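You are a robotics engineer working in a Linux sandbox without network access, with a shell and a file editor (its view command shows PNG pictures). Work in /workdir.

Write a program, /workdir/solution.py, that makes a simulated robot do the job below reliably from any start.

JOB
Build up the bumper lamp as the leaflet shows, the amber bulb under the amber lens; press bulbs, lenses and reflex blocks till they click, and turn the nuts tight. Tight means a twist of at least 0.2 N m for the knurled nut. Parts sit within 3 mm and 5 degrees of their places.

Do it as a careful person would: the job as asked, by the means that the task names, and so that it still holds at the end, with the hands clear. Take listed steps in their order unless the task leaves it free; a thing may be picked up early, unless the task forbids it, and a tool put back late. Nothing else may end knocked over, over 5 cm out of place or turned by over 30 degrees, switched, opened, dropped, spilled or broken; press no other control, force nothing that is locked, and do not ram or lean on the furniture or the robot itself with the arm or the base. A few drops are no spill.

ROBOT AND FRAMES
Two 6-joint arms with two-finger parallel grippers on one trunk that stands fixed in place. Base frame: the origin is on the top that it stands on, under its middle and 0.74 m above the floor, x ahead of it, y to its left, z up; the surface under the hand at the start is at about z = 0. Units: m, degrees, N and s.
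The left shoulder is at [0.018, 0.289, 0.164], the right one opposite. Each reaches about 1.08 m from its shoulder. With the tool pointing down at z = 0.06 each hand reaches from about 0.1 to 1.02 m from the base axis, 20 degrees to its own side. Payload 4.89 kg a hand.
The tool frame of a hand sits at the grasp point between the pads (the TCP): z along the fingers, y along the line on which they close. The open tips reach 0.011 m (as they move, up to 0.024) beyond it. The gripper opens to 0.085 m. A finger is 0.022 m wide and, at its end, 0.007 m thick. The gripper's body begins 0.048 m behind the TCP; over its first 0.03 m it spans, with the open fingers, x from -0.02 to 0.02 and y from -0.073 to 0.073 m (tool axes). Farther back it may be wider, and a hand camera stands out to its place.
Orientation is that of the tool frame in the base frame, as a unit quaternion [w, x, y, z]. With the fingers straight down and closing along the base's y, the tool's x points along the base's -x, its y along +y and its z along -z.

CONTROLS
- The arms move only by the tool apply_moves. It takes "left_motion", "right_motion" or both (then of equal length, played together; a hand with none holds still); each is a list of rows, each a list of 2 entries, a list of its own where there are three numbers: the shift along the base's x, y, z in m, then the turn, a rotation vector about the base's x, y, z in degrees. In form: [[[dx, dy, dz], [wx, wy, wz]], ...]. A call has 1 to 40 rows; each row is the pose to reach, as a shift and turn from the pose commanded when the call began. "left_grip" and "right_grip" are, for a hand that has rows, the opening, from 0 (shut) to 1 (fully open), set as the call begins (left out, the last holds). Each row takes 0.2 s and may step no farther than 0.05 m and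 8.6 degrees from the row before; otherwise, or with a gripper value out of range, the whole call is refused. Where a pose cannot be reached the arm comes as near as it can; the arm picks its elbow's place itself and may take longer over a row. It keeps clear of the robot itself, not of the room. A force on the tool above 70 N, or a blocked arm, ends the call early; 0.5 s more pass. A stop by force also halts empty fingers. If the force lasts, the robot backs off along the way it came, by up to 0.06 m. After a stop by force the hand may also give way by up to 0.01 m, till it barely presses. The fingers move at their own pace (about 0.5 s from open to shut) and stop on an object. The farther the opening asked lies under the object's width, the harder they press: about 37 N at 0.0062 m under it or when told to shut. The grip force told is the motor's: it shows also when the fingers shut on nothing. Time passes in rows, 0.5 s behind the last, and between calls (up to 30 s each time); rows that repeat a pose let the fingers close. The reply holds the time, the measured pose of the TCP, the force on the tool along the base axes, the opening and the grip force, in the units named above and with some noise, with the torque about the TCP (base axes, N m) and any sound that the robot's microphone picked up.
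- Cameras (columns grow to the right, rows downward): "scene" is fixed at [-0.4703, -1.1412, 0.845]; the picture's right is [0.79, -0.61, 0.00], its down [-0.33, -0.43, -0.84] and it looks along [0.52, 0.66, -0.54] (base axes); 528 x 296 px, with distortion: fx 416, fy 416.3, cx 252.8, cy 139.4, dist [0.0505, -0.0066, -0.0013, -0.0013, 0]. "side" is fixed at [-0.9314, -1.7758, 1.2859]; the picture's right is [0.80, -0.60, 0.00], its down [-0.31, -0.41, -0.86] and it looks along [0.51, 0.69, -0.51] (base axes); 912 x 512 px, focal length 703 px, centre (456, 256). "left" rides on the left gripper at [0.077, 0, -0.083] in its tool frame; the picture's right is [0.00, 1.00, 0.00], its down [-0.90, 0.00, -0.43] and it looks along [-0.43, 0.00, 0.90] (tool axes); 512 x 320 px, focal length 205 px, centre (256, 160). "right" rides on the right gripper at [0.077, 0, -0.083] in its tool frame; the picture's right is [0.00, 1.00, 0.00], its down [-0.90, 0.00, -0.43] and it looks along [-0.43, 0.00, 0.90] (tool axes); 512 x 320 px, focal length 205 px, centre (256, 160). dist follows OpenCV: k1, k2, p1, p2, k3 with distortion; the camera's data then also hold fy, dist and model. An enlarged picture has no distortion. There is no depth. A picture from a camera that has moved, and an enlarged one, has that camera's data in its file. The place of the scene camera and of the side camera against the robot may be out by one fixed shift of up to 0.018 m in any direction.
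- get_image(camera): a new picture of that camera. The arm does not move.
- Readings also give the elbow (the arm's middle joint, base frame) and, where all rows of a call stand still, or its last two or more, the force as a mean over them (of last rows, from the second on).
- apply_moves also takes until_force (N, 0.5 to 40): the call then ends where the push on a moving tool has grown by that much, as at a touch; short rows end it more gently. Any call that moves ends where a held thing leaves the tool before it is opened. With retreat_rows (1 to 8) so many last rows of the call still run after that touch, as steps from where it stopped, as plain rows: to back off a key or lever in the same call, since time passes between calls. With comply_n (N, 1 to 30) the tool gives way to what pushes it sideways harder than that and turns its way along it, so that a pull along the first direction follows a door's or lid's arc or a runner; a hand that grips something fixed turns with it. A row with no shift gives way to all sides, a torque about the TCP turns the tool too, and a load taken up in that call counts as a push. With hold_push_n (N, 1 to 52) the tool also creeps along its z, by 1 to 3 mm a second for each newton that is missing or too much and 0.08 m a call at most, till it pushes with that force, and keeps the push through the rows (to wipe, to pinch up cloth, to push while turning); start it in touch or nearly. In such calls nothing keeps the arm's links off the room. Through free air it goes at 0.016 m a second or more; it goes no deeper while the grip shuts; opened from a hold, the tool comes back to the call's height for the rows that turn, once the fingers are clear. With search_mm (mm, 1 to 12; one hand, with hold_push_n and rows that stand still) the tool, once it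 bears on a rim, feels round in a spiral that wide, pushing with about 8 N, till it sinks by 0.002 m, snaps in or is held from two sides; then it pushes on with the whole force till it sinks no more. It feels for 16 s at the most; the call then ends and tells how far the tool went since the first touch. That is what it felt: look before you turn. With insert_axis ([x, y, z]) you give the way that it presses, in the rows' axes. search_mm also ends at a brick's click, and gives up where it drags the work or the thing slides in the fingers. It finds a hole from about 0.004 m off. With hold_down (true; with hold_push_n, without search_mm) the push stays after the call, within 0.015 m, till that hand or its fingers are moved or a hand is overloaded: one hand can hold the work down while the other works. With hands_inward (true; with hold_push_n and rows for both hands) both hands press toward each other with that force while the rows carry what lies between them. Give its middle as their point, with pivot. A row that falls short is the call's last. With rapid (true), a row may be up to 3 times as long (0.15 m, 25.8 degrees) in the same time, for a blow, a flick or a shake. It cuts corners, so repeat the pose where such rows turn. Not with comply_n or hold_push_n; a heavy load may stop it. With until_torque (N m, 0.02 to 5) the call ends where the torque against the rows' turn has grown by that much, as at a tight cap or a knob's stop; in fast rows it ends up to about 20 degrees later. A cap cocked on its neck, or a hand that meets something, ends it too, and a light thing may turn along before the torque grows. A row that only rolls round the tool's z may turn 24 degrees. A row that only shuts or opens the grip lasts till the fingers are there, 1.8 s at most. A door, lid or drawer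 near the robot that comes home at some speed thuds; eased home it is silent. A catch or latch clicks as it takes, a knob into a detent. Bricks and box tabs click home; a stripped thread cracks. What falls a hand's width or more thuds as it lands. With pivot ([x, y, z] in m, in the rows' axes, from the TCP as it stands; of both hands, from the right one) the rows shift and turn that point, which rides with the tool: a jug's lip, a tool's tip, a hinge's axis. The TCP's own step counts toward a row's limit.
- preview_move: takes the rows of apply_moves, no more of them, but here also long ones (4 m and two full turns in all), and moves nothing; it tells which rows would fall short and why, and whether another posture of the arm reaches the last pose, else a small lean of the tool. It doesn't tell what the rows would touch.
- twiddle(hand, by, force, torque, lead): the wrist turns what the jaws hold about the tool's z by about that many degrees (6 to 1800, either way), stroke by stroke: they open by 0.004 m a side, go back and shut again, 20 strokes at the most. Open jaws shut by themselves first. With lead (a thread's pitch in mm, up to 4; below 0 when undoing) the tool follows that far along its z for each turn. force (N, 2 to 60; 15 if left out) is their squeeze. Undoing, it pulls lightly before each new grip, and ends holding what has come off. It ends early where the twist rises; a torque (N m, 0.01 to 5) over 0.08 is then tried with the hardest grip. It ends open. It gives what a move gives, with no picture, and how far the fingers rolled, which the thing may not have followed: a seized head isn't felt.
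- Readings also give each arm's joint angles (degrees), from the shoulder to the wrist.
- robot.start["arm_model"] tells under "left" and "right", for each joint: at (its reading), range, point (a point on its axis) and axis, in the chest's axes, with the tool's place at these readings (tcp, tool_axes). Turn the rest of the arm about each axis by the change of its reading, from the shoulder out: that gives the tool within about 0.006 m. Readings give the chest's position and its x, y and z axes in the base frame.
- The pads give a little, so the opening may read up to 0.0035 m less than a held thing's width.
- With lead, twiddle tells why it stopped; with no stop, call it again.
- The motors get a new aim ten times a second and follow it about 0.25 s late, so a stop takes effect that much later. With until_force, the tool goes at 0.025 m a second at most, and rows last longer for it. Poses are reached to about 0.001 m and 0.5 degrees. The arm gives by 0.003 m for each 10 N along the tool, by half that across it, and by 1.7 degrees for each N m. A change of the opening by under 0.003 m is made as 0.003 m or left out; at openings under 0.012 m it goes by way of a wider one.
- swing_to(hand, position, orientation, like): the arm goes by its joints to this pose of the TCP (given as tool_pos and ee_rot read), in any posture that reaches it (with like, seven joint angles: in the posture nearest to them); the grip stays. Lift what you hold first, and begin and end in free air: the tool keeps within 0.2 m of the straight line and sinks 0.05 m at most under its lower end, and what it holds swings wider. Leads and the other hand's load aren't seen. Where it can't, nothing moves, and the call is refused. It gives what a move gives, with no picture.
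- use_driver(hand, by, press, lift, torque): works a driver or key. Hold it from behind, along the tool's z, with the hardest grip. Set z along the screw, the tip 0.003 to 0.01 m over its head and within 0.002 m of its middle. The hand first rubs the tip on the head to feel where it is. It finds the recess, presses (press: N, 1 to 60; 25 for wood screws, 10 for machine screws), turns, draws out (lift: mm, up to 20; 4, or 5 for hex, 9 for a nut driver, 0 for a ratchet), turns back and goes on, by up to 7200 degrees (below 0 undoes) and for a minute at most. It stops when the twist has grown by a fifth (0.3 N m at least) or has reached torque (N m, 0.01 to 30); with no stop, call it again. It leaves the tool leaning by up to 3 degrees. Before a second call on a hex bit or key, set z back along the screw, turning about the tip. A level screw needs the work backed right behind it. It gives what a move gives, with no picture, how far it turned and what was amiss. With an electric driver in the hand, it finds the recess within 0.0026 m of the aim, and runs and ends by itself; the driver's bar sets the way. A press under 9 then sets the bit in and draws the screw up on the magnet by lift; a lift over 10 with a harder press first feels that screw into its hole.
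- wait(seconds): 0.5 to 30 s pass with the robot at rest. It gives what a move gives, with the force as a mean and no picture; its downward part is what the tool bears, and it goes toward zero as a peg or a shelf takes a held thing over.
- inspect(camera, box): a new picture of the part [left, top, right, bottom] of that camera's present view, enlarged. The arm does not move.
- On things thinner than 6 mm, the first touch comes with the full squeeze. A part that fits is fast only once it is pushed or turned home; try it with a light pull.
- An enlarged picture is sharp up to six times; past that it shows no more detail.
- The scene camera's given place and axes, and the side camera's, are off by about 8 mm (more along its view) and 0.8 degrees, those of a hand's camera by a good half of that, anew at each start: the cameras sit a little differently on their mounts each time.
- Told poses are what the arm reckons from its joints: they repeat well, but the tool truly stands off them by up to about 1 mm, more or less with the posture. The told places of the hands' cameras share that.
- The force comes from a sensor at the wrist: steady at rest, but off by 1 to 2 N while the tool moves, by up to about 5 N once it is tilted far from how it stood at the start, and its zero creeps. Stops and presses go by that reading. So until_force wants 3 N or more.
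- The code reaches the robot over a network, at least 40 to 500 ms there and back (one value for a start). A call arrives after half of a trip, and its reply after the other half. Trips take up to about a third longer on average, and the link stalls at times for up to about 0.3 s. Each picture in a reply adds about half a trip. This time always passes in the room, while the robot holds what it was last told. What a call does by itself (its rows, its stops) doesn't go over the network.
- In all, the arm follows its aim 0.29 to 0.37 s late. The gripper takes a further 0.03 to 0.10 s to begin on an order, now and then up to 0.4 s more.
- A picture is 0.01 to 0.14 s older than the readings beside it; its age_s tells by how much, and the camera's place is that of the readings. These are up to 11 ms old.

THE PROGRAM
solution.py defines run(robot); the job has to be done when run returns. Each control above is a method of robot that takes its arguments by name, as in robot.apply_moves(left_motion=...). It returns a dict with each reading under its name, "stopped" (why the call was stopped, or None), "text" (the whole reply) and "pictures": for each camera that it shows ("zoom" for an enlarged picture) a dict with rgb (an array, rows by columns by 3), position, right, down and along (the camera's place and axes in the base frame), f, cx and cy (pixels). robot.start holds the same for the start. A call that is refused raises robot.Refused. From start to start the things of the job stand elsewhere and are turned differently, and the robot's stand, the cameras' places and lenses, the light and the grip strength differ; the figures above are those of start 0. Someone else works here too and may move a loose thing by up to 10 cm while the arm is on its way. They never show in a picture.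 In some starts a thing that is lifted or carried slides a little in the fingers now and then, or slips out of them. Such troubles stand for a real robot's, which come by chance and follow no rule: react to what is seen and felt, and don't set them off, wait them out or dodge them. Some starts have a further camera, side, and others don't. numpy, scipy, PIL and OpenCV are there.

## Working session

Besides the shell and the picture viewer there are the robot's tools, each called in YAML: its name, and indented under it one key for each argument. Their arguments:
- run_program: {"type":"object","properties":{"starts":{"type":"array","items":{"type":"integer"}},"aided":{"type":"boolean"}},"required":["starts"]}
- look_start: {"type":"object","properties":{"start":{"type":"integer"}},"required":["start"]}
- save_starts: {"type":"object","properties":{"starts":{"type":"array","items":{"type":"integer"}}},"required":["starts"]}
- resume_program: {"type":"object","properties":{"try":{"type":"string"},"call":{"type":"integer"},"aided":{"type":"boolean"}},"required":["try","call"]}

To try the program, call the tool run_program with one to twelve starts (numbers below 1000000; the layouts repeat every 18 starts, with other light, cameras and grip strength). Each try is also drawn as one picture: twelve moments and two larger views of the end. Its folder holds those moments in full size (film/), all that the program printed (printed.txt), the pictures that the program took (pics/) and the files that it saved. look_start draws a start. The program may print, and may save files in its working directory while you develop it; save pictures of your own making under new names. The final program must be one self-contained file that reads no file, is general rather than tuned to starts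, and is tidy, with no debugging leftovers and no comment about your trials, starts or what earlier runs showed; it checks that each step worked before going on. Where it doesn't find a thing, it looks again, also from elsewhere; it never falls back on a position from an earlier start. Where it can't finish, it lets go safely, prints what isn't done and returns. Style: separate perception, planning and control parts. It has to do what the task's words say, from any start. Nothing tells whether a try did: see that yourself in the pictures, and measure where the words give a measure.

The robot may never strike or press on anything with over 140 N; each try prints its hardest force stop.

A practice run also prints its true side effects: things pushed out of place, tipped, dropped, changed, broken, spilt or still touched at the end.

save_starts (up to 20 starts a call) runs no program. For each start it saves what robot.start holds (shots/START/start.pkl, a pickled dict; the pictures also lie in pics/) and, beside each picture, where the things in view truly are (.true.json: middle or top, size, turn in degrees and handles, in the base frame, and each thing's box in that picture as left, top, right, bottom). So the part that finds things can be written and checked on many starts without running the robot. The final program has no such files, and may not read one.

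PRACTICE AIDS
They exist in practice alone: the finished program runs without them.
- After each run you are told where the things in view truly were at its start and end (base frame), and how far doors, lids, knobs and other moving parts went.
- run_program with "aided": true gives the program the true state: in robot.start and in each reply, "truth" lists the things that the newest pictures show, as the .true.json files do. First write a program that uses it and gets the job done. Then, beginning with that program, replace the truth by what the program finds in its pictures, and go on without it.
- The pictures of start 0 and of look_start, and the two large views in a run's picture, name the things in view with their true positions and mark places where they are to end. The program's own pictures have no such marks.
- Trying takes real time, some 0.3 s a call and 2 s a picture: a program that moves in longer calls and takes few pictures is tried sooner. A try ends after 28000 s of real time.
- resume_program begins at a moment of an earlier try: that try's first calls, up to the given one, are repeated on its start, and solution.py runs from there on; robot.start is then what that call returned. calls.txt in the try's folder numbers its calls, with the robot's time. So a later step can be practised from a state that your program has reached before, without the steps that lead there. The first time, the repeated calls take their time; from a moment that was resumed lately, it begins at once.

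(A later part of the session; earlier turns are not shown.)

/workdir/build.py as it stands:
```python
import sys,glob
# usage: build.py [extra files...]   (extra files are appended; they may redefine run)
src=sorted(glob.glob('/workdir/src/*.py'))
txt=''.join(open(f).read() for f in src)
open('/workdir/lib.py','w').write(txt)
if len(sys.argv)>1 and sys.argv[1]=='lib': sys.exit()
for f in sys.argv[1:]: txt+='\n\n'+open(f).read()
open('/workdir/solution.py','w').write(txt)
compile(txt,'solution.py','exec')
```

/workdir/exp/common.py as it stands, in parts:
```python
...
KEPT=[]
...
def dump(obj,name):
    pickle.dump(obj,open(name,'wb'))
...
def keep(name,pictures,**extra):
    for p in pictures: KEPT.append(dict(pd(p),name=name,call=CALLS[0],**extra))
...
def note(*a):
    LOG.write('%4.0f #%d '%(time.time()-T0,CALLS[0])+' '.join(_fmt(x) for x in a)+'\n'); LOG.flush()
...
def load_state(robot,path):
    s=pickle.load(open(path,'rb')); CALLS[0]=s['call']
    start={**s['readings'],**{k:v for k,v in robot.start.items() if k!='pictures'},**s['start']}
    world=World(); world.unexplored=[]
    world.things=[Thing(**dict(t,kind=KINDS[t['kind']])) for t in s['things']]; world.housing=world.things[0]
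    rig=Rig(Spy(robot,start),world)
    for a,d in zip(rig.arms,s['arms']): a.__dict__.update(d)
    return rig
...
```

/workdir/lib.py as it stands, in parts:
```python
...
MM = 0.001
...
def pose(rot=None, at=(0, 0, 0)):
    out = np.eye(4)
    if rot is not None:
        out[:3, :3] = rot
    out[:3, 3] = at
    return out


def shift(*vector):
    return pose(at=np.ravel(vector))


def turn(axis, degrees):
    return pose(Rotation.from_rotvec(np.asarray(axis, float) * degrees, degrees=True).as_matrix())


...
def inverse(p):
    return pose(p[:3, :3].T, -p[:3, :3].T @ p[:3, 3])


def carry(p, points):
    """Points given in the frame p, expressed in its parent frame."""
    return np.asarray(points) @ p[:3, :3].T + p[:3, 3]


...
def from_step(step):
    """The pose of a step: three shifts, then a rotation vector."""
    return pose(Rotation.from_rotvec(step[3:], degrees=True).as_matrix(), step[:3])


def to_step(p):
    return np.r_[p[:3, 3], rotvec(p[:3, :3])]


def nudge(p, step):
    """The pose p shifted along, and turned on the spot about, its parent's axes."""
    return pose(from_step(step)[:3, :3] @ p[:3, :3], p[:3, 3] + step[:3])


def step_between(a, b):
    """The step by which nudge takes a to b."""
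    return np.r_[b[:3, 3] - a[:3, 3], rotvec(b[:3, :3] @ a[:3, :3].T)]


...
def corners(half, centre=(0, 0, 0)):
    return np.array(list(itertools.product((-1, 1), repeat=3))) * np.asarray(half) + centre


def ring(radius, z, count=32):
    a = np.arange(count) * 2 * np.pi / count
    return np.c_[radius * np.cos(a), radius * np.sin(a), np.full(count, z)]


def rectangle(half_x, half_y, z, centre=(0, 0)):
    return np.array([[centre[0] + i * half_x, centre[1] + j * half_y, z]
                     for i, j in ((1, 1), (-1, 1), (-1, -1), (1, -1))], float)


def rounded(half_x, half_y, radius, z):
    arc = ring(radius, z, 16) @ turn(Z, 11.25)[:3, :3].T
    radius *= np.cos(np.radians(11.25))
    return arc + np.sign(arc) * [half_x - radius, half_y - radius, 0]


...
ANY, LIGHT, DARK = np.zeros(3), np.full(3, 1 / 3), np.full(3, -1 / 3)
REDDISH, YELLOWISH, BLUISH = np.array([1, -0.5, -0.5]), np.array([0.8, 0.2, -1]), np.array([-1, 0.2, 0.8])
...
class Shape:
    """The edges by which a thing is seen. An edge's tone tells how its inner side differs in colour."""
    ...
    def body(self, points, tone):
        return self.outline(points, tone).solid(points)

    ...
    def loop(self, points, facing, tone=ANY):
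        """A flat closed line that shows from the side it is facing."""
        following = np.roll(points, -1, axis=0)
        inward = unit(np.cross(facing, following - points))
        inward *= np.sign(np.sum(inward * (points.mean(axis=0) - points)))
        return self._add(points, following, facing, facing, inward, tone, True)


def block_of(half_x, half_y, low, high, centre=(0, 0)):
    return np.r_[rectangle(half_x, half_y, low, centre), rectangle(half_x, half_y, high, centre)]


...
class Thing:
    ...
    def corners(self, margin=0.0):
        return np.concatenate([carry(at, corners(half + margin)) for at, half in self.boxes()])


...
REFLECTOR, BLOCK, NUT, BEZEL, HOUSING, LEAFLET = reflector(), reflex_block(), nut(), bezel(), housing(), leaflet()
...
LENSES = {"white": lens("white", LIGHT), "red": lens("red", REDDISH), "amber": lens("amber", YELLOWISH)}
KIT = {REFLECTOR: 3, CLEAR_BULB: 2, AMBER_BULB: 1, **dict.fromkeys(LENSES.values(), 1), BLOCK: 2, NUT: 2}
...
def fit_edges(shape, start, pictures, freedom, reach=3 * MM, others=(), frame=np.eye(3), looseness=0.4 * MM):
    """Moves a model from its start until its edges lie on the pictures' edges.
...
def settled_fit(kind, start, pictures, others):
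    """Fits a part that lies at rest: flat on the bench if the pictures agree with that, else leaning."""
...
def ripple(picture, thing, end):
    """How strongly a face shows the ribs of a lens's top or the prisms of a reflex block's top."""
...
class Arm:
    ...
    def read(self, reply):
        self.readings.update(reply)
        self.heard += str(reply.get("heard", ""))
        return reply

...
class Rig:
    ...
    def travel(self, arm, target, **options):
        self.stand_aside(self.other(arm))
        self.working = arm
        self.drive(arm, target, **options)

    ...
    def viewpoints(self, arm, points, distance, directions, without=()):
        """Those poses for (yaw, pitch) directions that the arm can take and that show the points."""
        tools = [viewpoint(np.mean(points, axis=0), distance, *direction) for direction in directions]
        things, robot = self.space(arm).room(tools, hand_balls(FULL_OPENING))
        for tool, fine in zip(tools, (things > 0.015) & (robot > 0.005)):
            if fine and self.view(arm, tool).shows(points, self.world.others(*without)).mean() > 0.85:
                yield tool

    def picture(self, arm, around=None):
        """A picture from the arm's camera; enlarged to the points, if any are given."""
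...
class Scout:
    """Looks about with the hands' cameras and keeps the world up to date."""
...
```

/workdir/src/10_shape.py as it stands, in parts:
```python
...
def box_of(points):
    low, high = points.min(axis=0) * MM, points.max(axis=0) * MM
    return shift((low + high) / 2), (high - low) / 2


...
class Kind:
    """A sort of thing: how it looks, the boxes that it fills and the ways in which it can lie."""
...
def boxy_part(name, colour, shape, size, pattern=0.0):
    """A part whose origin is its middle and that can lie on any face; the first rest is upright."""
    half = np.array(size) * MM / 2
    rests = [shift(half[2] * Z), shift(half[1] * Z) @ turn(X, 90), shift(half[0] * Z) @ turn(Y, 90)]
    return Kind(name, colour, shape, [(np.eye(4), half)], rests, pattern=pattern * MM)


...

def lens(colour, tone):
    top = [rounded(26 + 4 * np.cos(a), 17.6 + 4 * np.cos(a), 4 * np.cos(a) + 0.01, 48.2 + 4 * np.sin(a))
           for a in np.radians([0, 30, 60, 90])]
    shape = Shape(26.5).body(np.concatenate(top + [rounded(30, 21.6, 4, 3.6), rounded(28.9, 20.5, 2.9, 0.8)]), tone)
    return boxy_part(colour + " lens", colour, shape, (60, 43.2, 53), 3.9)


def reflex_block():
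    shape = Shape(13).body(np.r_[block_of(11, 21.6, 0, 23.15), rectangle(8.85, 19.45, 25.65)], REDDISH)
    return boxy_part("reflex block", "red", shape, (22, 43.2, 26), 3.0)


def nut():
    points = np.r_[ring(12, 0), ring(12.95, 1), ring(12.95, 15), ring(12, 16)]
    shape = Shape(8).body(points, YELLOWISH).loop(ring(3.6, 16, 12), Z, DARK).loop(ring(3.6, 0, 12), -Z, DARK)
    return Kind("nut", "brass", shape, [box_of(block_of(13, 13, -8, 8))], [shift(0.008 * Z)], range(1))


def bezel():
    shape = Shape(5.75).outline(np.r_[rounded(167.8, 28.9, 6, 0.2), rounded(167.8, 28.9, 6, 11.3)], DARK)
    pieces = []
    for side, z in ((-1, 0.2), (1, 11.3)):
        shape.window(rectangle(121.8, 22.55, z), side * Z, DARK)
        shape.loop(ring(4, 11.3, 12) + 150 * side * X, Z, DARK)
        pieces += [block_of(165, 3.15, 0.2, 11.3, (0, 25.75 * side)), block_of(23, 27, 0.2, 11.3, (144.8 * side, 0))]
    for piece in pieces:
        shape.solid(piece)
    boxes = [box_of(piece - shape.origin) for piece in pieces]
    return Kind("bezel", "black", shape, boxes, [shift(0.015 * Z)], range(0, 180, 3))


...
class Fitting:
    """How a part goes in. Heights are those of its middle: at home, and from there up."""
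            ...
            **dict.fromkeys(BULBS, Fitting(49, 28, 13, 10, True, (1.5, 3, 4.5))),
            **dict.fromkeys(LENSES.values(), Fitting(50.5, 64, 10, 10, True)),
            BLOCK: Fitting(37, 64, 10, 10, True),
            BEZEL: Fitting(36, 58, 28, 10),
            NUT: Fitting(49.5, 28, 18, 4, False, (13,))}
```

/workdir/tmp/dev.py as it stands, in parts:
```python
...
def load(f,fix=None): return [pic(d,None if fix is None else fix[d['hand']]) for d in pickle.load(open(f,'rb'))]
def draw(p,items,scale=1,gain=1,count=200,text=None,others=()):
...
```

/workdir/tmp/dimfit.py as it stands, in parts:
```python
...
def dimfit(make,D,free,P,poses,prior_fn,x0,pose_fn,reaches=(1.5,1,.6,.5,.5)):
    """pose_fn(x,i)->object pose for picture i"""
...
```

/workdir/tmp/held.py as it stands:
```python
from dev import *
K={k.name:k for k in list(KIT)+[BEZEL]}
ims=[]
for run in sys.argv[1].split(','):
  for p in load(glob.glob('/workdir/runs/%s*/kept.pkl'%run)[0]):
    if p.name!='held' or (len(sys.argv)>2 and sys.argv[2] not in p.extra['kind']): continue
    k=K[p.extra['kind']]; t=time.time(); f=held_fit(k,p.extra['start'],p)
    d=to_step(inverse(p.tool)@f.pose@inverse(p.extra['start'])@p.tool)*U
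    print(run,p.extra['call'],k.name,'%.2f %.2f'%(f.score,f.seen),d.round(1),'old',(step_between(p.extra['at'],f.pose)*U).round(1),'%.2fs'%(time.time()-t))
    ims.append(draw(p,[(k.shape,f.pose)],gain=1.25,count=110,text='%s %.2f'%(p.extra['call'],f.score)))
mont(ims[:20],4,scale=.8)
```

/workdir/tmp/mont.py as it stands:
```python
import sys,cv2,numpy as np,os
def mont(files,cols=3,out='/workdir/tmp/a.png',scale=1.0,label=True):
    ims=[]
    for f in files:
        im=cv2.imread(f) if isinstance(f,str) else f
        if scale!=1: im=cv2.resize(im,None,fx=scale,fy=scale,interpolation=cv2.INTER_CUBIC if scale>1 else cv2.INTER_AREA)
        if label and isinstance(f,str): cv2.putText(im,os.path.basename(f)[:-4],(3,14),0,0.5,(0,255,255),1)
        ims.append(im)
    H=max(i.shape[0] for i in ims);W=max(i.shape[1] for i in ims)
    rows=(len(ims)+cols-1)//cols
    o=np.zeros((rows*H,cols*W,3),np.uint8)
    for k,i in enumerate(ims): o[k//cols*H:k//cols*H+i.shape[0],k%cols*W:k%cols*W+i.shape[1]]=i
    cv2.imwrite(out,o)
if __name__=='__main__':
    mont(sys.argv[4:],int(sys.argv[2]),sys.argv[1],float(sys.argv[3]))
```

View /workdir/tmp/a.png

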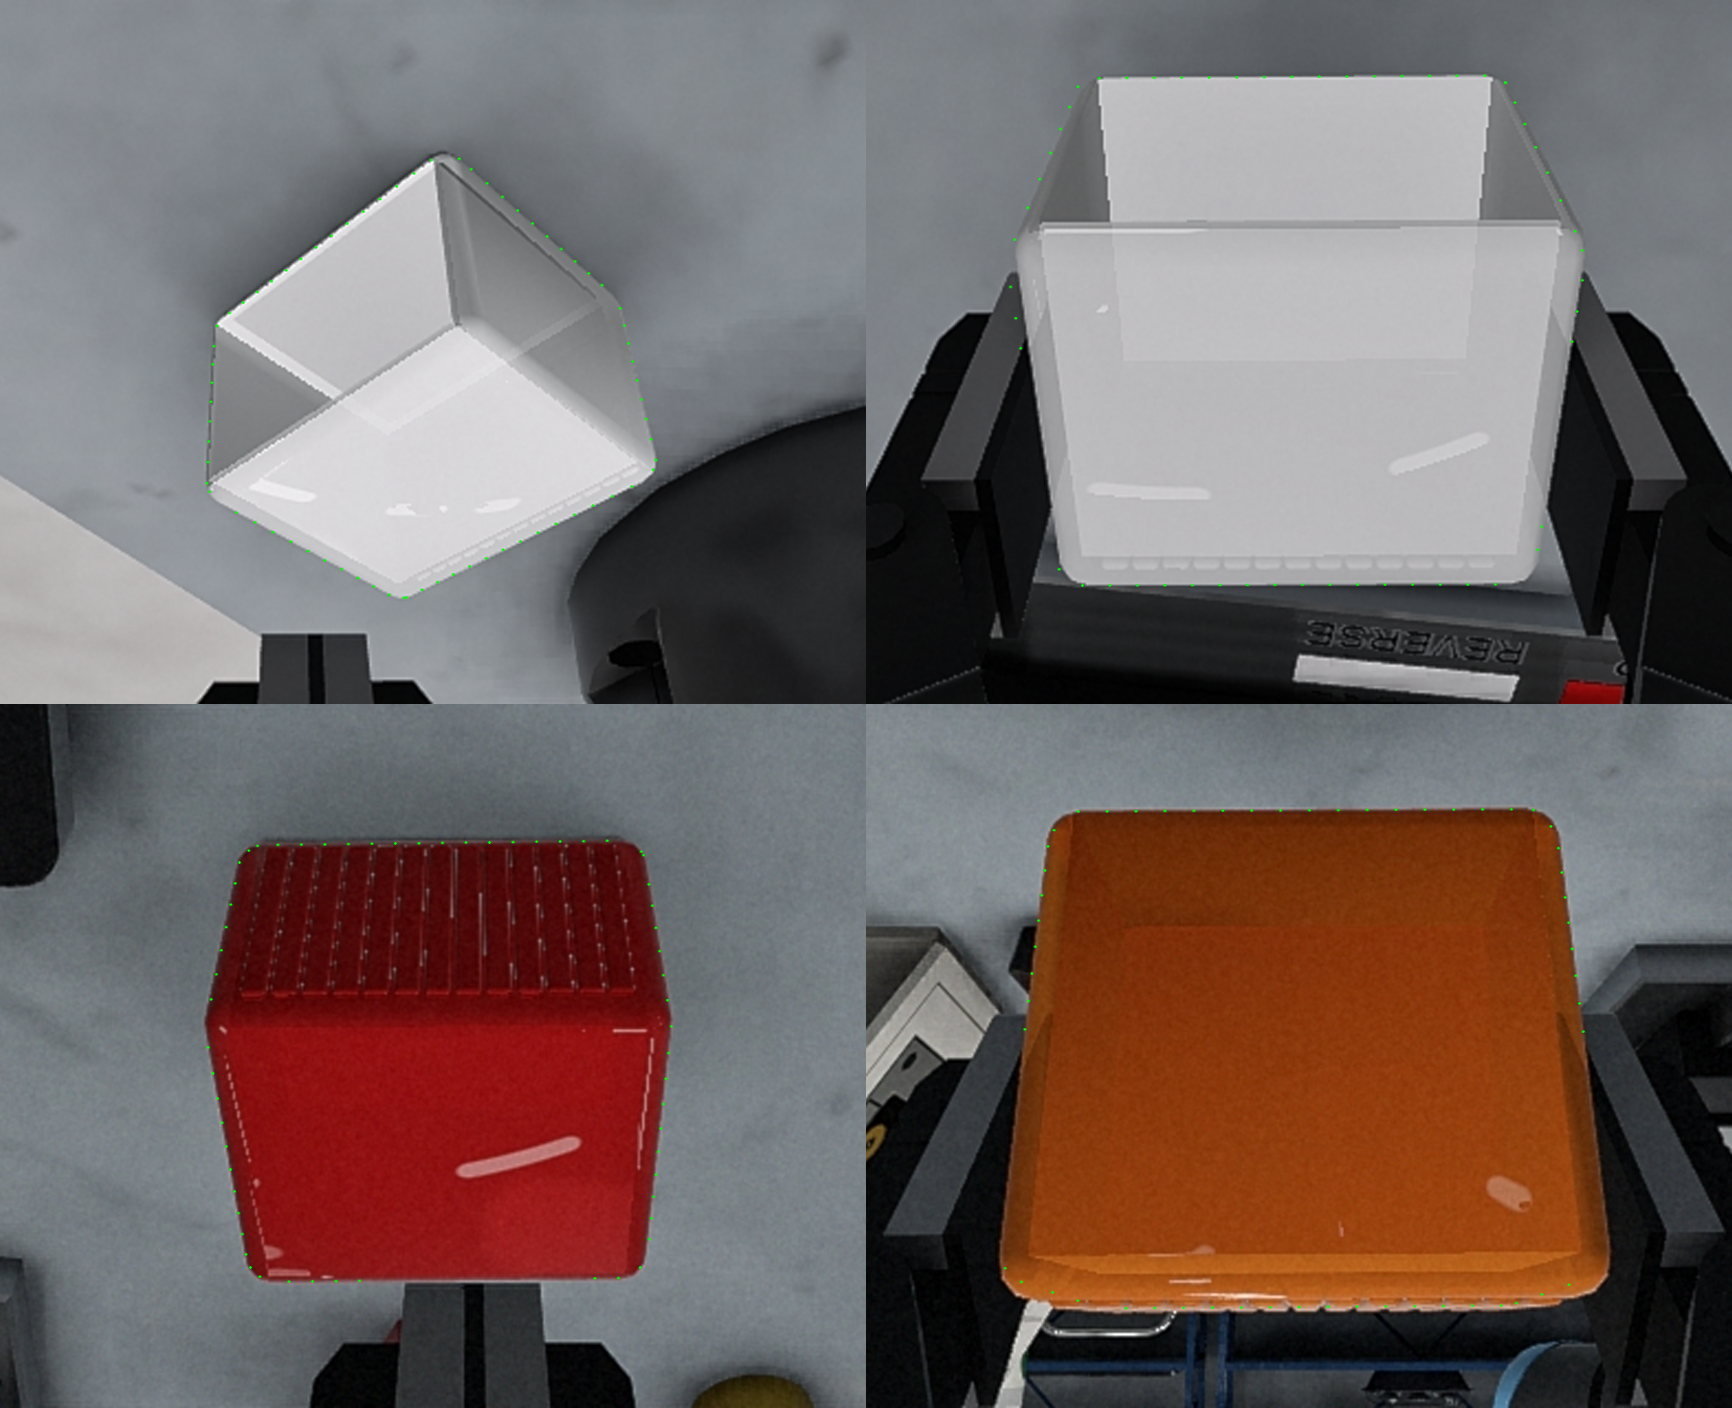

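```bash
cd /workdir/tmp && cat > lensfit.py <<'E'
from dimfit import *
P=[p for p in load('/workdir/runs/017_start7/kept.pkl') if 'lens' in p.extra.get('kind','')]
tones={'white':LIGHT,'red':REDDISH,'amber':YELLOWISH}
def make(D):
    g=D.get
    pts=np.r_[rounded(g('hx')-g('bi'),g('hy')-g('bi'),max(.3,g('r')-g('bi')),0),rounded(g('hx'),g('hy'),g('r'),g('bh')),rounded(g('hx'),g('hy'),g('r'),g('top')-g('th')),
      rounded(g('hx')-g('ti'),g('hy')-g('ti'),max(.3,g('r2')),g('top')),rectangle(g('rx'),g('ry'),g('rz'))]
    return Shape(27).body(pts,ANY)
D=dict(hx=30,hy=21.6,r=3,bi=1,bh=1.5,top=53,th=2.5,ti=2,r2=1.5,rx=25,ry=17,rz=53.8)
starts=[p.extra['start'] if p.name=='held' else p.extra['at'] for p in P]
starts=[fit_edges(make(D),p.extra['at'],[p],[.002,.002,.002,1,1,1],2*MM).pose for p in P]
S=np.array([1e-3]*3+[1]*3)
def pose_fn(x,i): return nudge(starts[i],x[6*i:6*i+6]*S)
def prior(x):
    r=[]
    for i,p in enumerate(P):
        at=pose_fn(x,i)
        if p.name=='end': r+=[(at[2,3]*1e3-21.6)/.3,at[2,0]*57/.2,at[2,2]*57/.2]
        if p.name=='seated': r+=[at[2,0]*57/.6,at[2,1]*57/.6]
        if p.name=='held':
            d=to_step(inverse(p.tool)@at@inverse(p.extra['start'])@p.tool)*U
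            r+=[d[3]/.4,d[5]/.4,d[4]/2,d[0]/2,d[2]/2]
    return np.r_[r,x/5]*2
D,x=dimfit(make,D,[k for k in D if k not in()],P,None,prior,np.zeros(6*len(P)),pose_fn)
sh=make(D)
for i,p in enumerate(P):
    at=pose_fn(x,i)
    print(p.name,p.extra['call'],(to_step(inverse(p.tool)@at@inverse(p.extra['start'])@p.tool)*U).round(1) if p.name=='held' else (at[:3,3]*1e3).round(1))
mont([draw(p,[(sh,pose_fn(x,i))],scale=1.6,count=90)[:,100:-100] for i,p in enumerate(P) if p.extra['call'] in (245,296,253,343,281,355)],3)
E
time python3 lensfit.py
```

```text
1.5 median 0.20 {'hx': 29.63, 'hy': 21.11, 'r': 3.1, 'bi': 2.21, 'bh': 2.62, 'top': 51.95, 'th': 1.54, 'ti': 1.14, 'r2': 3.39, 'rx': 23.77, 'ry': 13.16, 'rz': 53.37}
1 median 0.16 {'hx': 29.64, 'hy': 21.12, 'r': 3.11, 'bi': 2.25, 'bh': 2.66, 'top': 51.83, 'th': 1.52, 'ti': 0.94, 'r2': 3.25, 'rx': 24.29, 'ry': 15.25, 'rz': 53.21}
0.6 median 0.14 {'hx': 29.66, 'hy': 21.15, 'r': 3.19, 'bi': 2.26, 'bh': 2.68, 'top': 51.68, 'th': 1.53, 'ti': 0.79, 'r2': 3.43, 'rx': 24.37, 'ry': 15.41, 'rz': 53.25}
0.5 median 0.14 {'hx': 29.69, 'hy': 21.18, 'r': 3.29, 'bi': 2.38, 'bh': 2.73, 'top': 51.76, 'th': 1.64, 'ti': 0.83, 'r2': 3.4, 'rx': 24.48, 'ry': 15.42, 'rz': 53.3}
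0.5 median 0.13 {'hx': 29.69, 'hy': 21.18, 'r': 3.3, 'bi': 2.37, 'bh': 2.79, 'top': 51.7, 'th': 1.62, 'ti': 0.76, 'r2': 3.49, 'rx': 24.52, 'ry': 15.4, 'rz': 53.29}
end 245 [  20.9 -267.5   21.6]
held 253 [ 1.3 -0.9 -1.   0.   0.6  0. ]
held 268 [-0.6  0.4  0.6 -0.1  0.7  0.1]
held 281 [ 2.9 -0.3 -1.1 -0.2 -0.2  0.2]
seated 289 [ 249.3 -113.8   52.9]
end 296 [ 371.9 -312.    21.5]
held 305 [ 0.1  0.1  0.6 -0.1 -0.6  0.1]
held 317 [ 1.4  0.2 -1.3  0.1  0.8 -0. ]
seated 326 [249.5 -48.7  50.9]
end 334 [ 230.8 -497.5   21.5]
held 343 [-0.3  0.2 -0.3  0.  -0.3 -0. ]
held 355 [ 1.7 -0.   1.1  0.1  0.4  0.1]
seated 364 [250.2  14.8  52.3]
real	0m6.282s
user	0m6.957s
sys	0m0.064s
```

```bash
cd /workdir && cat > exp/views.py <<'E'
def run(robot):
    rig=load_state(robot,'/workdir/runs/015_start7/state_209.pkl'); w=rig.world; scout=Scout(rig)
    for t in w.things:
        if t.kind is LENSES['amber']: t.pose[:2,3]=.231,-.498
        if t.kind is LENSES['white']: t.pose[:2,3]=.021,-.267
    arm=rig.arms[1]
    try:
        for n,t in enumerate(w.things):
            if t.fitted or t.kind not in (LENSES['red'],LENSES['amber'],BLOCK,NUT,BEZEL): continue
            dirs=[(y,p) for y,p in ((0,5),(0,45),(45,25),(90,45),(135,25),(170,45),(90,5),(-45,45),(-90,20),(-135,45),(-170,10))]
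            if t.kind in (BLOCK,NUT): dirs=dirs[n%2::2]
            pts=t.corners()
            for tool in list(rig.viewpoints(arm,pts if t.kind is not BEZEL else carry(t.pose,corners([.1,.03,.005])),.2 if t.kind is BEZEL else .165,dirs,[t])):
                try: rig.travel(arm,tool)
                except Trouble as e: note(e); continue
                keep('view',[rig.picture(arm,t.corners(.008))],kind=t.kind.name,at=t.pose,n=n)
    finally: dump(KEPT,'kept.pkl')
E
python3 build.py exp/common.py exp/views.py
```

```text
(no output)
```

resume_program:
  try: "015_start7"
  call: 209

```text
start 7: the program ran to its end; ended at 658 s after 89 calls; force stops 0; side effects: none; picture: runs/018_start7/film.png
truly, at the start (base frame, m): chrome reflector middle [0.32, 0.318, 0.01], turned -122.0 degrees; chrome reflector middle [0.042, 0.234, 0.01], turned -33.0 degrees; chrome reflector middle [0.139, 0.239, 0.01], turned 89.0 degrees; lamp bezel middle [0.417, -0.09, 0.015], turned 92.0 degrees; amber bulb middle [0.328, 0.114, 0.01], turned 34.0 degrees; clear bulb middle [0.242, 0.208, 0.01], turned -111.0 degrees; clear bulb middle [0.383, 0.23, 0.012], turned 139.0 degrees; amber lamp lens middle [0.231, -0.498, 0.022], turned 9.0 degrees; red lamp lens middle [0.372, -0.313, 0.022], turned 97.0 degrees; white lamp lens middle [0.021, -0.267, 0.022], turned 8.0 degrees; red reflex block middle [0.263, -0.317, 0.013], turned -108.0 degrees; red reflex block middle [0.317, -0.585, 0.013], turned -170.0 degrees; knurled nut middle [0.444, -0.491, 0.008], turned -43.0 degrees; knurled nut middle [0.264, -0.39, 0.008], turned -52.0 degrees; leaflet middle [0.575, -0.047, 0.133], turned -93.0 degrees; parts box middle [0.645, -0.57, 0.05],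 turned -86.0 degrees
truly, at the end (base frame, m): chrome reflector middle [0.25, 0.014, 0.034], turned 90.0 degrees; chrome reflector middle [0.25, -0.051, 0.034], turned 90.0 degrees; chrome reflector middle [0.249, -0.114, 0.034], turned -90.0 degrees; lamp bezel middle [0.417, -0.09, 0.015], turned 92.0 degrees; amber bulb middle [0.34, 0.175, 0.01], turned 29.0 degrees; clear bulb middle [0.25, -0.114, 0.049], turned -89.0 degrees; clear bulb middle [0.25, -0.05, 0.049], turned 92.0 degrees; amber lamp lens middle [0.231, -0.498, 0.022], turned 9.0 degrees; red lamp lens middle [0.372, -0.313, 0.022], turned 97.0 degrees; white lamp lens middle [0.021, -0.267, 0.022], turned 8.0 degrees; red reflex block middle [0.263, -0.317, 0.013], turned -108.0 degrees; red reflex block middle [0.317, -0.585, 0.013], turned -170.0 degrees; knurled nut middle [0.444, -0.491, 0.008], turned -43.0 degrees; knurled nut middle [0.264, -0.39, 0.008], turned -52.0 degrees; parts box middle [0.645, -0.57, 0.05], turned -86.0 degrees
```

```bash
cd /workdir/tmp && cat > lensfit.py <<'E'
from dimfit import *
A=load('/workdir/runs/018_start7/kept.pkl')
which=sys.argv[1]
P=[p for p in A if which in p.extra['kind']]
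def mk_lens(D):
    g=D.get
    pts=np.r_[rounded(g('hx')-g('bi'),g('hy')-g('bi'),max(.3,g('r')-g('bi')),0),rounded(g('hx'),g('hy'),g('r'),g('bh')),rounded(g('hx'),g('hy'),g('r'),g('top')-g('th')),
      rounded(g('hx')-g('ti'),g('hy')-g('ti'),max(.3,g('r2')),g('top')),rectangle(g('rx'),g('ry'),g('rz'))]
    return Shape(27).body(pts,ANY)
def mk_block(D):
    g=D.get
    return Shape(13).body(np.r_[rectangle(g('hx')-g('bi'),g('hy')-g('bi'),0),block_of(g('hx'),g('hy'),g('bh'),g('top')-g('th')),rectangle(g('hx')-g('ti'),g('hy')-g('ti'),g('top'))],ANY)
def mk_nut(D):
    g=D.get
    return Shape(7.5).body(np.r_[ring(g('r')-g('bi'),0),ring(g('r'),g('bh')),ring(g('r'),g('top')-g('th')),ring(g('r')-g('ti'),g('top'))],ANY).loop(ring(g('hole'),g('top'),16),Z,DARK)
make,D,kind={'lens':(mk_lens,dict(hx=30,hy=21.6,r=3,bi=2,bh=2.5,top=52.5,th=1.5,ti=1,r2=3,rx=24.5,ry=16,rz=53.8),LENSES['red']),
 'block':(mk_block,dict(hx=11,hy=21.6,bi=.5,bh=.5,top=25.7,th=2.5,ti=2.1),BLOCK),'nut':(mk_nut,dict(r=12.9,bi=.8,bh=.8,top=15,th=.8,ti=.8,hole=3.6),NUT)}[which]
ns=sorted({p.extra['n'] for p in P}); starts={}
for n in ns:
    Q=[p for p in P if p.extra['n']==n]; at=Q[0].extra['at']
    k=[k for k in list(KIT) if k.name==Q[0].extra['kind']][0]
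    c=[at@turn(Y,a) for a in((0,180) if which=='lens' else (0,))]
    if which=='lens':
        c=[settled_fit(k,a,Q[:1],[]).pose for a in c]
        rp=[max([ripple(q,Thing(k,a),1) for q in Q if (q.eye-a[:3,3])@a[:3,2]>.08] or [0]) for a in c]; print(rp); c=[c[int(np.argmax(rp))]]
    starts[n]=fit_edges(make(D),c[0],Q,[.003,.003,.002,1,1,3],3*MM).pose
S=np.array([1e-3]*3+[1]*3); no=6*len(ns)
def obj(x,n): k=ns.index(n); return nudge(starts[n],x[6*k:6*k+6]*S)
def pose_fn(x,i):
    p=P[i]; cam=p.pose@from_step(x[no:no+6]*S)
    return p.pose@inverse(cam)@shift(x[no+6+3*i:no+9+3*i]*1e-3)@obj(x,p.extra['n'])
def prior(x):
    r=[]
    for n in ns:
        at=obj(x,n); r+=[at[2,0]*57/.1,at[2,2 if which=='lens' else 1]*57/.1]
    return np.r_[r,x[:no]/5,x[no:no+3]/.3,x[no+3:no+6]/.1,x[no+6:]/.2]*2
D,x=dimfit(make,D,list(D),P,None,prior,np.zeros(no+6+3*len(P)),pose_fn,(1.5,1,.6,.5))
sh=make(D)
for n in ns: print(n,(obj(x,n)[:3,3]*1e3).round(2))
print('cam',x[no:no+6],'slips',np.abs(x[no+6:]).mean(),len(P))
mont([draw(p,[(sh,pose_fn(x,i))],scale=1.6,count=90)[:,100:-100] for i,p in enumerate(P)][:6],3)
E
for k in block nut lens; do python3 lensfit.py $k; done
```

```text
1.5 median 0.17 {'hx': 10.94, 'hy': 21.47, 'bi': 0.5, 'bh': 0.72, 'top': 26.01, 'th': 2.2, 'ti': 2.1}
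1 median 0.13 {'hx': 10.93, 'hy': 21.46, 'bi': 0.5, 'bh': 0.74, 'top': 26.06, 'th': 2.14, 'ti': 2.1}
0.6 median 0.10 {'hx': 10.93, 'hy': 21.43, 'bi': 0.5, 'bh': 0.89, 'top': 26.12, 'th': 2.08, 'ti': 2.1}
0.5 median 0.09 {'hx': 10.94, 'hy': 21.43, 'bi': 0.5, 'bh': 0.99, 'top': 26.13, 'th': 2.07, 'ti': 2.1}
8 [ 262.49 -315.95   13.25]
14 [ 317.19 -584.31   13.28]
cam [ 0.04  0.3   0.04 -0.04 -0.01 -0.01] slips 0.05642575129818069 11
1.5 median 0.59 {'r': 13.02, 'bi': 0.8, 'bh': 0.47, 'top': 14.03, 'th': -0.09, 'ti': -0.24, 'hole': 3.88}
1 median 0.41 {'r': 12.98, 'bi': 0.8, 'bh': 0.52, 'top': 14.34, 'th': 0.8, 'ti': -0.0, 'hole': 4.13}
0.6 median 0.31 {'r': 12.99, 'bi': 0.8, 'bh': 0.51, 'top': 14.3, 'th': 0.8, 'ti': 0.03, 'hole': 4.2}
0.5 median 0.27 {'r': 13.02, 'bi': 0.8, 'bh': 0.53, 'top': 14.28, 'th': -0.04, 'ti': 0.07, 'hole': 4.2}
9 [ 263.21 -389.1     8.3 ]
10 [ 443.66 -489.85    8.18]
cam [-0.01  0.3   0.04 -0.09 -0.   -0.  ] slips 0.04450603986822157 8
[0.10326710871925472, 0]
[0, 0]
1.5 median 0.17 {'hx': 29.73, 'hy': 21.09, 'r': 3.78, 'bi': 1.87, 'bh': 2.55, 'top': 51.68, 'th': 2.09, 'ti': 1.68, 'r2': 3.12, 'rx': 24.63, 'ry': 17.41, 'rz': 52.71}
1 median 0.13 {'hx': 29.69, 'hy': 21.14, 'r': 4.02, 'bi': 1.77, 'bh': 2.53, 'top': 51.52, 'th': 2.1, 'ti': 1.76, 'r2': 2.46, 'rx': 24.46, 'ry': 16.99, 'rz': 52.56}
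0.6 median 0.13 {'hx': 29.69, 'hy': 21.09, 'r': 3.94, 'bi': 1.78, 'bh': 2.56, 'top': 51.47, 'th': 2.07, 'ti': 1.67, 'r2': 2.41, 'rx': 24.53, 'ry': 16.96, 'rz': 52.58}
0.5 median 0.13 {'hx': 29.68, 'hy': 21.08, 'r': 3.92, 'bi': 1.79, 'bh': 2.61, 'top': 51.48, 'th': 2.08, 'ti': 1.66, 'r2': 2.39, 'rx': 24.48, 'ry': 16.95, 'rz': 52.59}
6 [ 372.83 -311.69   22.14]
7 [ 230.91 -498.23   22.26]
cam [ 0.01  0.3   0.04 -0.06 -0.   -0.  ] slips 0.06412836630635566 12
```

```bash
cd /workdir/tmp && cat > t.py <<'E'
from dev import *
A=load('/workdir/runs/018_start7/kept.pkl')
P=[p for p in A if p.extra['kind']=='nut'][:6]; B=[p for p in A if p.extra['kind']=='bezel']
f=fit_edges(BEZEL.shape,B[0].extra['at'],B,[.004,.004,.004,3,6,3],3*MM); print(f.score,f.seen,to_step(f.pose)*U,step_between(B[0].extra['at'],f.pose)*U)
for b in B:
    g=fit_edges(BEZEL.shape,f.pose,[b],[.004,.004,.004,3,6,3],2*MM); print('%.2f %.2f'%(g.score,g.seen),step_between(f.pose,g.pose)*U)
mont([draw(p,[],scale=1.5,gain=1.3)[80:-80,128:-128] for p in P]+[draw(b,[(BEZEL.shape,f.pose)],gain=1.5) for b in B[:6]],3)
E
python3 t.py
```

```text
0.8014153093092192 6.866666666666666 [416.94 -89.1   14.24   9.89   8.55  92.04] [-0.89  0.79  1.54 -0.02  0.67 -0.04]
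0.70 1.00 [-0.18 -0.09 -0.01  0.06  0.01  0.03]
0.91 0.96 [ 0.22 -0.2   0.27  0.01 -0.05  0.02]
0.87 0.78 [ 0.14  0.6  -0.62  0.1  -0.37  0.  ]
0.86 0.76 [-0.31 -0.41 -0.75  0.35 -0.17 -0.11]
0.90 0.78 [-0.1   0.59 -2.    0.46 -1.18  0.03]
0.92 0.79 [ 0.32  0.67  0.   -0.16 -0.07 -0.06]
0.74 0.82 [-0.45  0.95 -0.   -0.33 -0.19  0.19]
0.67 1.00 [ 0.12 -0.29  0.1   0.07  0.51 -0.01]
```

View /workdir/tmp/a.png

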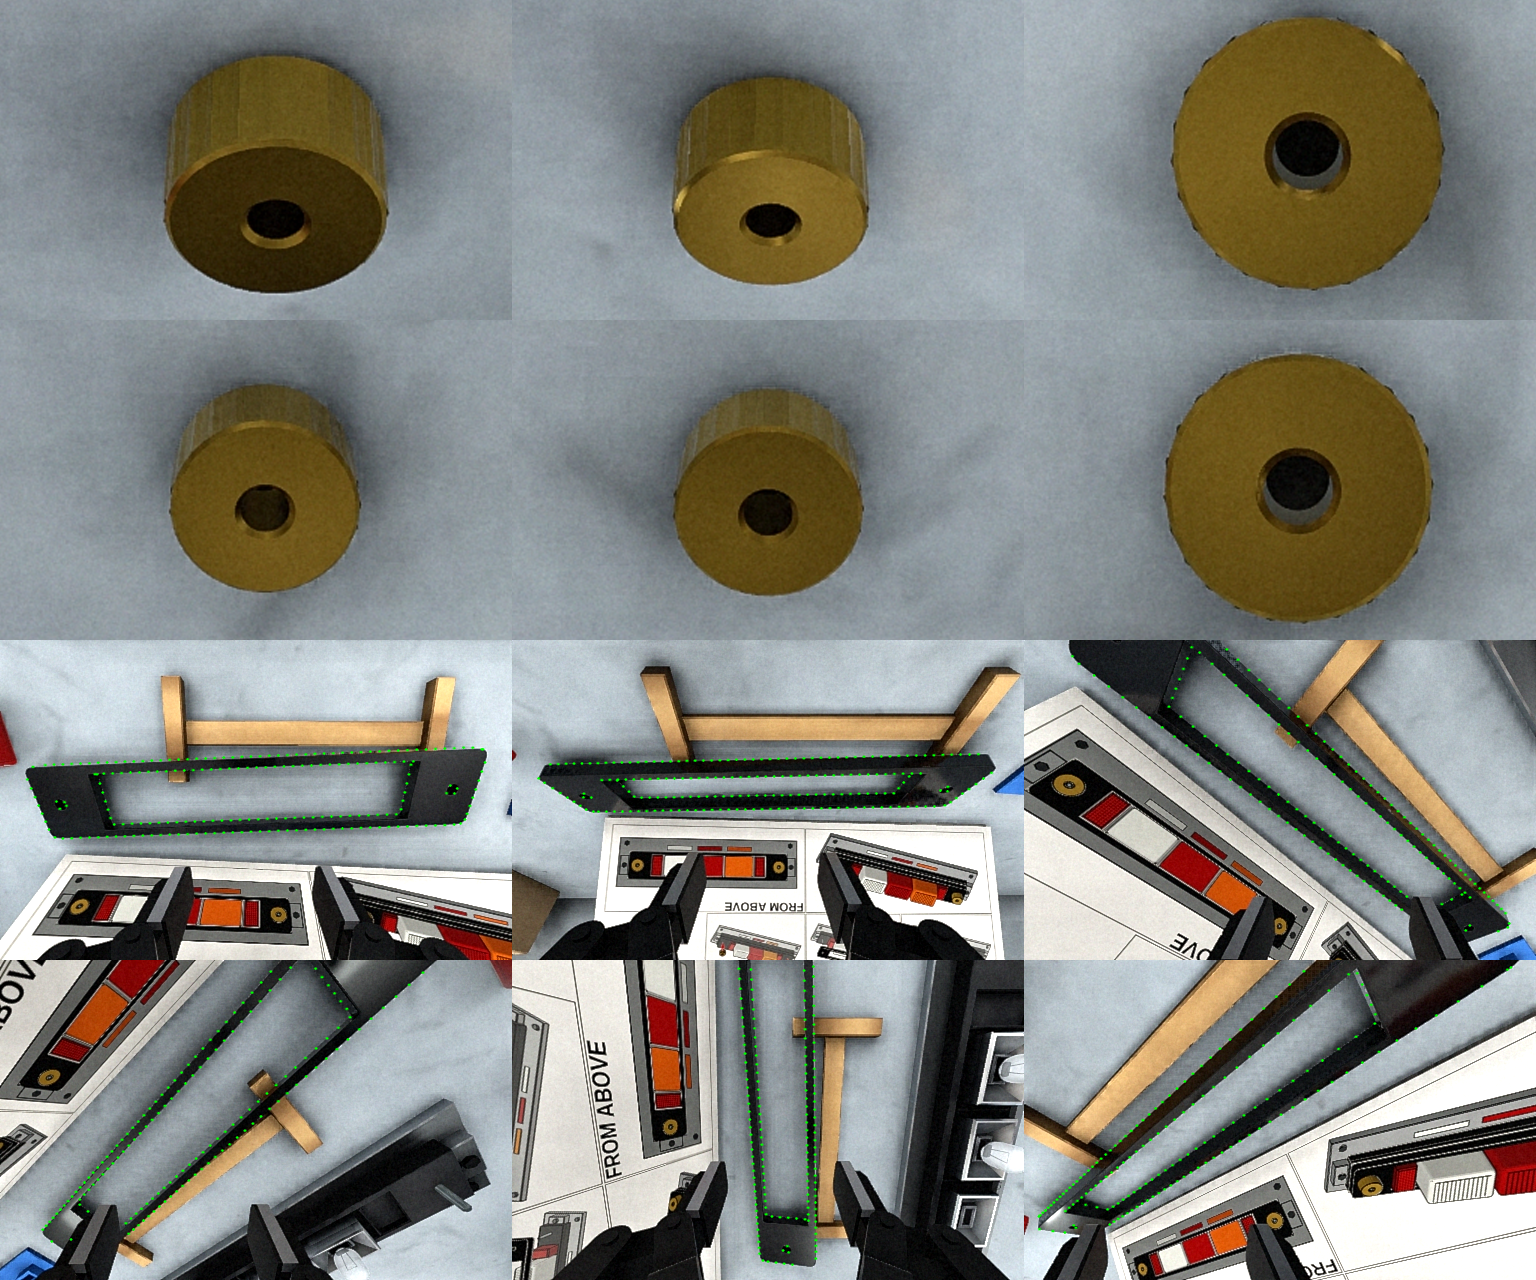

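```bash
cd /workdir/tmp && sed -i "s/,ANY).loop(ring(g('hole'),g('top'),16),Z,DARK)/,ANY)/; s/,hole=3.6//" lensfit.py && python3 lensfit.py nut; cd ..; python3 - <<'E'
p='src/10_shape.py'; s=open(p).read()
a=s.index("def lens(colour"); b=s.index("def bezel():")
s=s[:a]+'''def lens(colour, tone):
    points = np.r_[rounded(27.9, 19.3, 2.1, 0.5), rounded(29.7, 21.1, 3.9, 3.1), rounded(29.7, 21.1, 3.9, 49.9),
                   rounded(28, 19.4, 2.4, 52), rectangle(24.5, 17, 53.1)]
    return boxy_part(colour + " lens", colour, Shape(26.75).body(points, tone), (60, 43.2, 53.5), 3.9)


def reflex_block():
    points = np.r_[block_of(10.95, 21.45, 0.3, 23.9), rectangle(8.85, 19.35, 26)]
    return boxy_part("reflex block", "red", Shape(13).body(points, REDDISH), (22, 43.2, 26), 3.0)


def nut():
    points = np.r_[ring(12.1, 0), ring(12.9, 0.8), ring(12.9, 14.2), ring(12.1, 15)]
    return Kind("nut", "brass", Shape(7.5).body(points, YELLOWISH), [box_of(block_of(13, 13, -7.5, 7.5))],
                [shift(0.0075 * Z)], range(1))


'''+s[b:]
s=s.replace("Fitting(50.5, 64","Fitting(50.75, 64").replace("NUT: Fitting(49.5","NUT: Fitting(49.3")
open(p,'w').write(s)
E
python3 build.py lib; cd tmp; python3 held.py 017 lens;  python3 held.py 017 block
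```

```text
1.5 median 0.41 {'r': 13.01, 'bi': 0.8, 'bh': 0.07, 'top': 14.52, 'th': 0.77, 'ti': 0.7}
1 median 0.30 {'r': 13.03, 'bi': 0.8, 'bh': 0.13, 'top': 14.56, 'th': 0.84, 'ti': 0.76}
0.6 median 0.25 {'r': 13.01, 'bi': 0.8, 'bh': 0.18, 'top': 14.61, 'th': 0.84, 'ti': 0.77}
0.5 median 0.23 {'r': 13.0, 'bi': 0.8, 'bh': 0.2, 'top': 14.58, 'th': 0.77, 'ti': 0.71}
9 [ 263.24 -389.08    8.67]
10 [ 443.66 -489.85    8.48]
cam [-0.01  0.32  0.05 -0.08 -0.01 -0.  ] slips 0.04797949384099548 8
017 253 white lens 0.74 0.90 [ 1.8 -0.9 -2.5 -0.1  2.1 -0.1] old [-0.3  0.2  0.6 -0.1  0.3 -0. ] 0.18s
017 268 white lens 0.51 0.77 [-2.3  0.4  0.5 -0.1  6.  -0.1] old [-2.7  0.4  1.1 -0.1  3.2 -0.1] 0.17s
017 281 white lens 0.86 0.72 [ 3.9 -0.2 -1.5 -0.4 -1.2  0. ] old [ 0.2  0.8  0.4 -1.4 -0.3  0.5] 0.17s
017 305 red lens 0.88 0.76 [ 0.7  0.2  0.7  0.  -0.5 -0.1] old [-0.1  1.3 -1.4 -6.4 -0.3  0.5] 0.22s
017 317 red lens 0.85 0.75 [ 2.3  0.3 -1.2 -0.2 -1.5  0. ] old [ 0.2  0.7  0.2 -1.8 -0.3  0. ] 0.17s
017 343 amber lens 0.95 0.78 [-1.2  0.3  1.   0.1  3.4  0. ] old [-0.1 -0.3 -0.6 -5.8  0.1  0. ] 0.21s
017 355 amber lens 0.84 0.78 [ 2.4  0.   1.6 -0.6 -1.7  0.1] old [ 0.3  0.2 -0.2 -2.6 -0.9 -0.1] 0.17s
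017 382 reflex block 0.93 0.76 [ 0.3 -0.1  1.  -0.1 -2.  -0.2] old [ 0.   0.4  0.1 -1.6 -0.   0.2] 0.19s
017 408 reflex block 0.93 0.61 [ 2.   0.   0.1  0.2 -1.7 -0.1] old [-0.5 -8.9 -0.9 17.   0.1  0.1] 0.16s
017 412 reflex block 0.79 0.59 [-11.9  -0.2   0.9   0.1  12.    0. ] old [-0.2 -2.7  6.6 21.3  0.2 -0.1] 0.16s
017 417 reflex block 0.79 0.63 [-6.4 -0.  -8.7  0.1 16.7  0. ] old [ 0.1 -3.1  8.8 17.8  0.2  0.1] 0.17s
```

```bash
cd /workdir && grep -h "in hand\|refit" runs/013*/log.txt runs/014*/log.txt runs/015*/log.txt | cut -c1-120
```

```text
 105 #81 in hand 0.8414 0.8792 [-0.1 0.2 0.2 0.1 0.0 -0.1] opening 0.0349
 112 #84 in hand 0.2989 0.8792 [0.3 0.5 0.1 0.5 0.1 -0.3] opening 0.0349
 128 #98 in hand 0.8438 0.8792 [-0.2 0.0 0.3 -0.1 -0.2 -0.1] opening 0.0349
 136 #101 in hand 0.8181 0.8833 [1.5 0.5 -0.1 -0.2 0.1 0.0] opening 0.0349
 157 #116 in hand 0.8556 0.8792 [-0.5 0.5 0.3 0.2 -0.2 0.3] opening 0.0349
 164 #119 in hand 0.8503 0.8708 [1.4 -0.5 -0.4 0.0 -0.0 0.0] opening 0.0349
  86 #133 in hand 0.894 0.5542 [-0.4 1.0 0.7 0.8 0.7 -1.9] opening 0.0192
  93 #135 in hand 0.7799 0.55 [0.6 -0.3 0.2 0.0 -1.5 0.0] opening 0.0192
 128 #160 in hand 0.007918 0.375 [9.1 0.1 -7.4 0.3 -15.0 -0.0] opening 0.0134
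 131 #162 in hand 0.1429 0.5167 [0.4 0.0 -2.7 0.0 15.3 -0.8] opening 0.0134
 179 #189 in hand 0.9425 0.575 [0.1 -0.9 0.2 -0.5 0.0 0.2] opening 0.0192
 186 #191 in hand 0.9061 0.575 [-1.1 0.2 0.3 0.1 -0.1 -0.3] opening 0.0192
```

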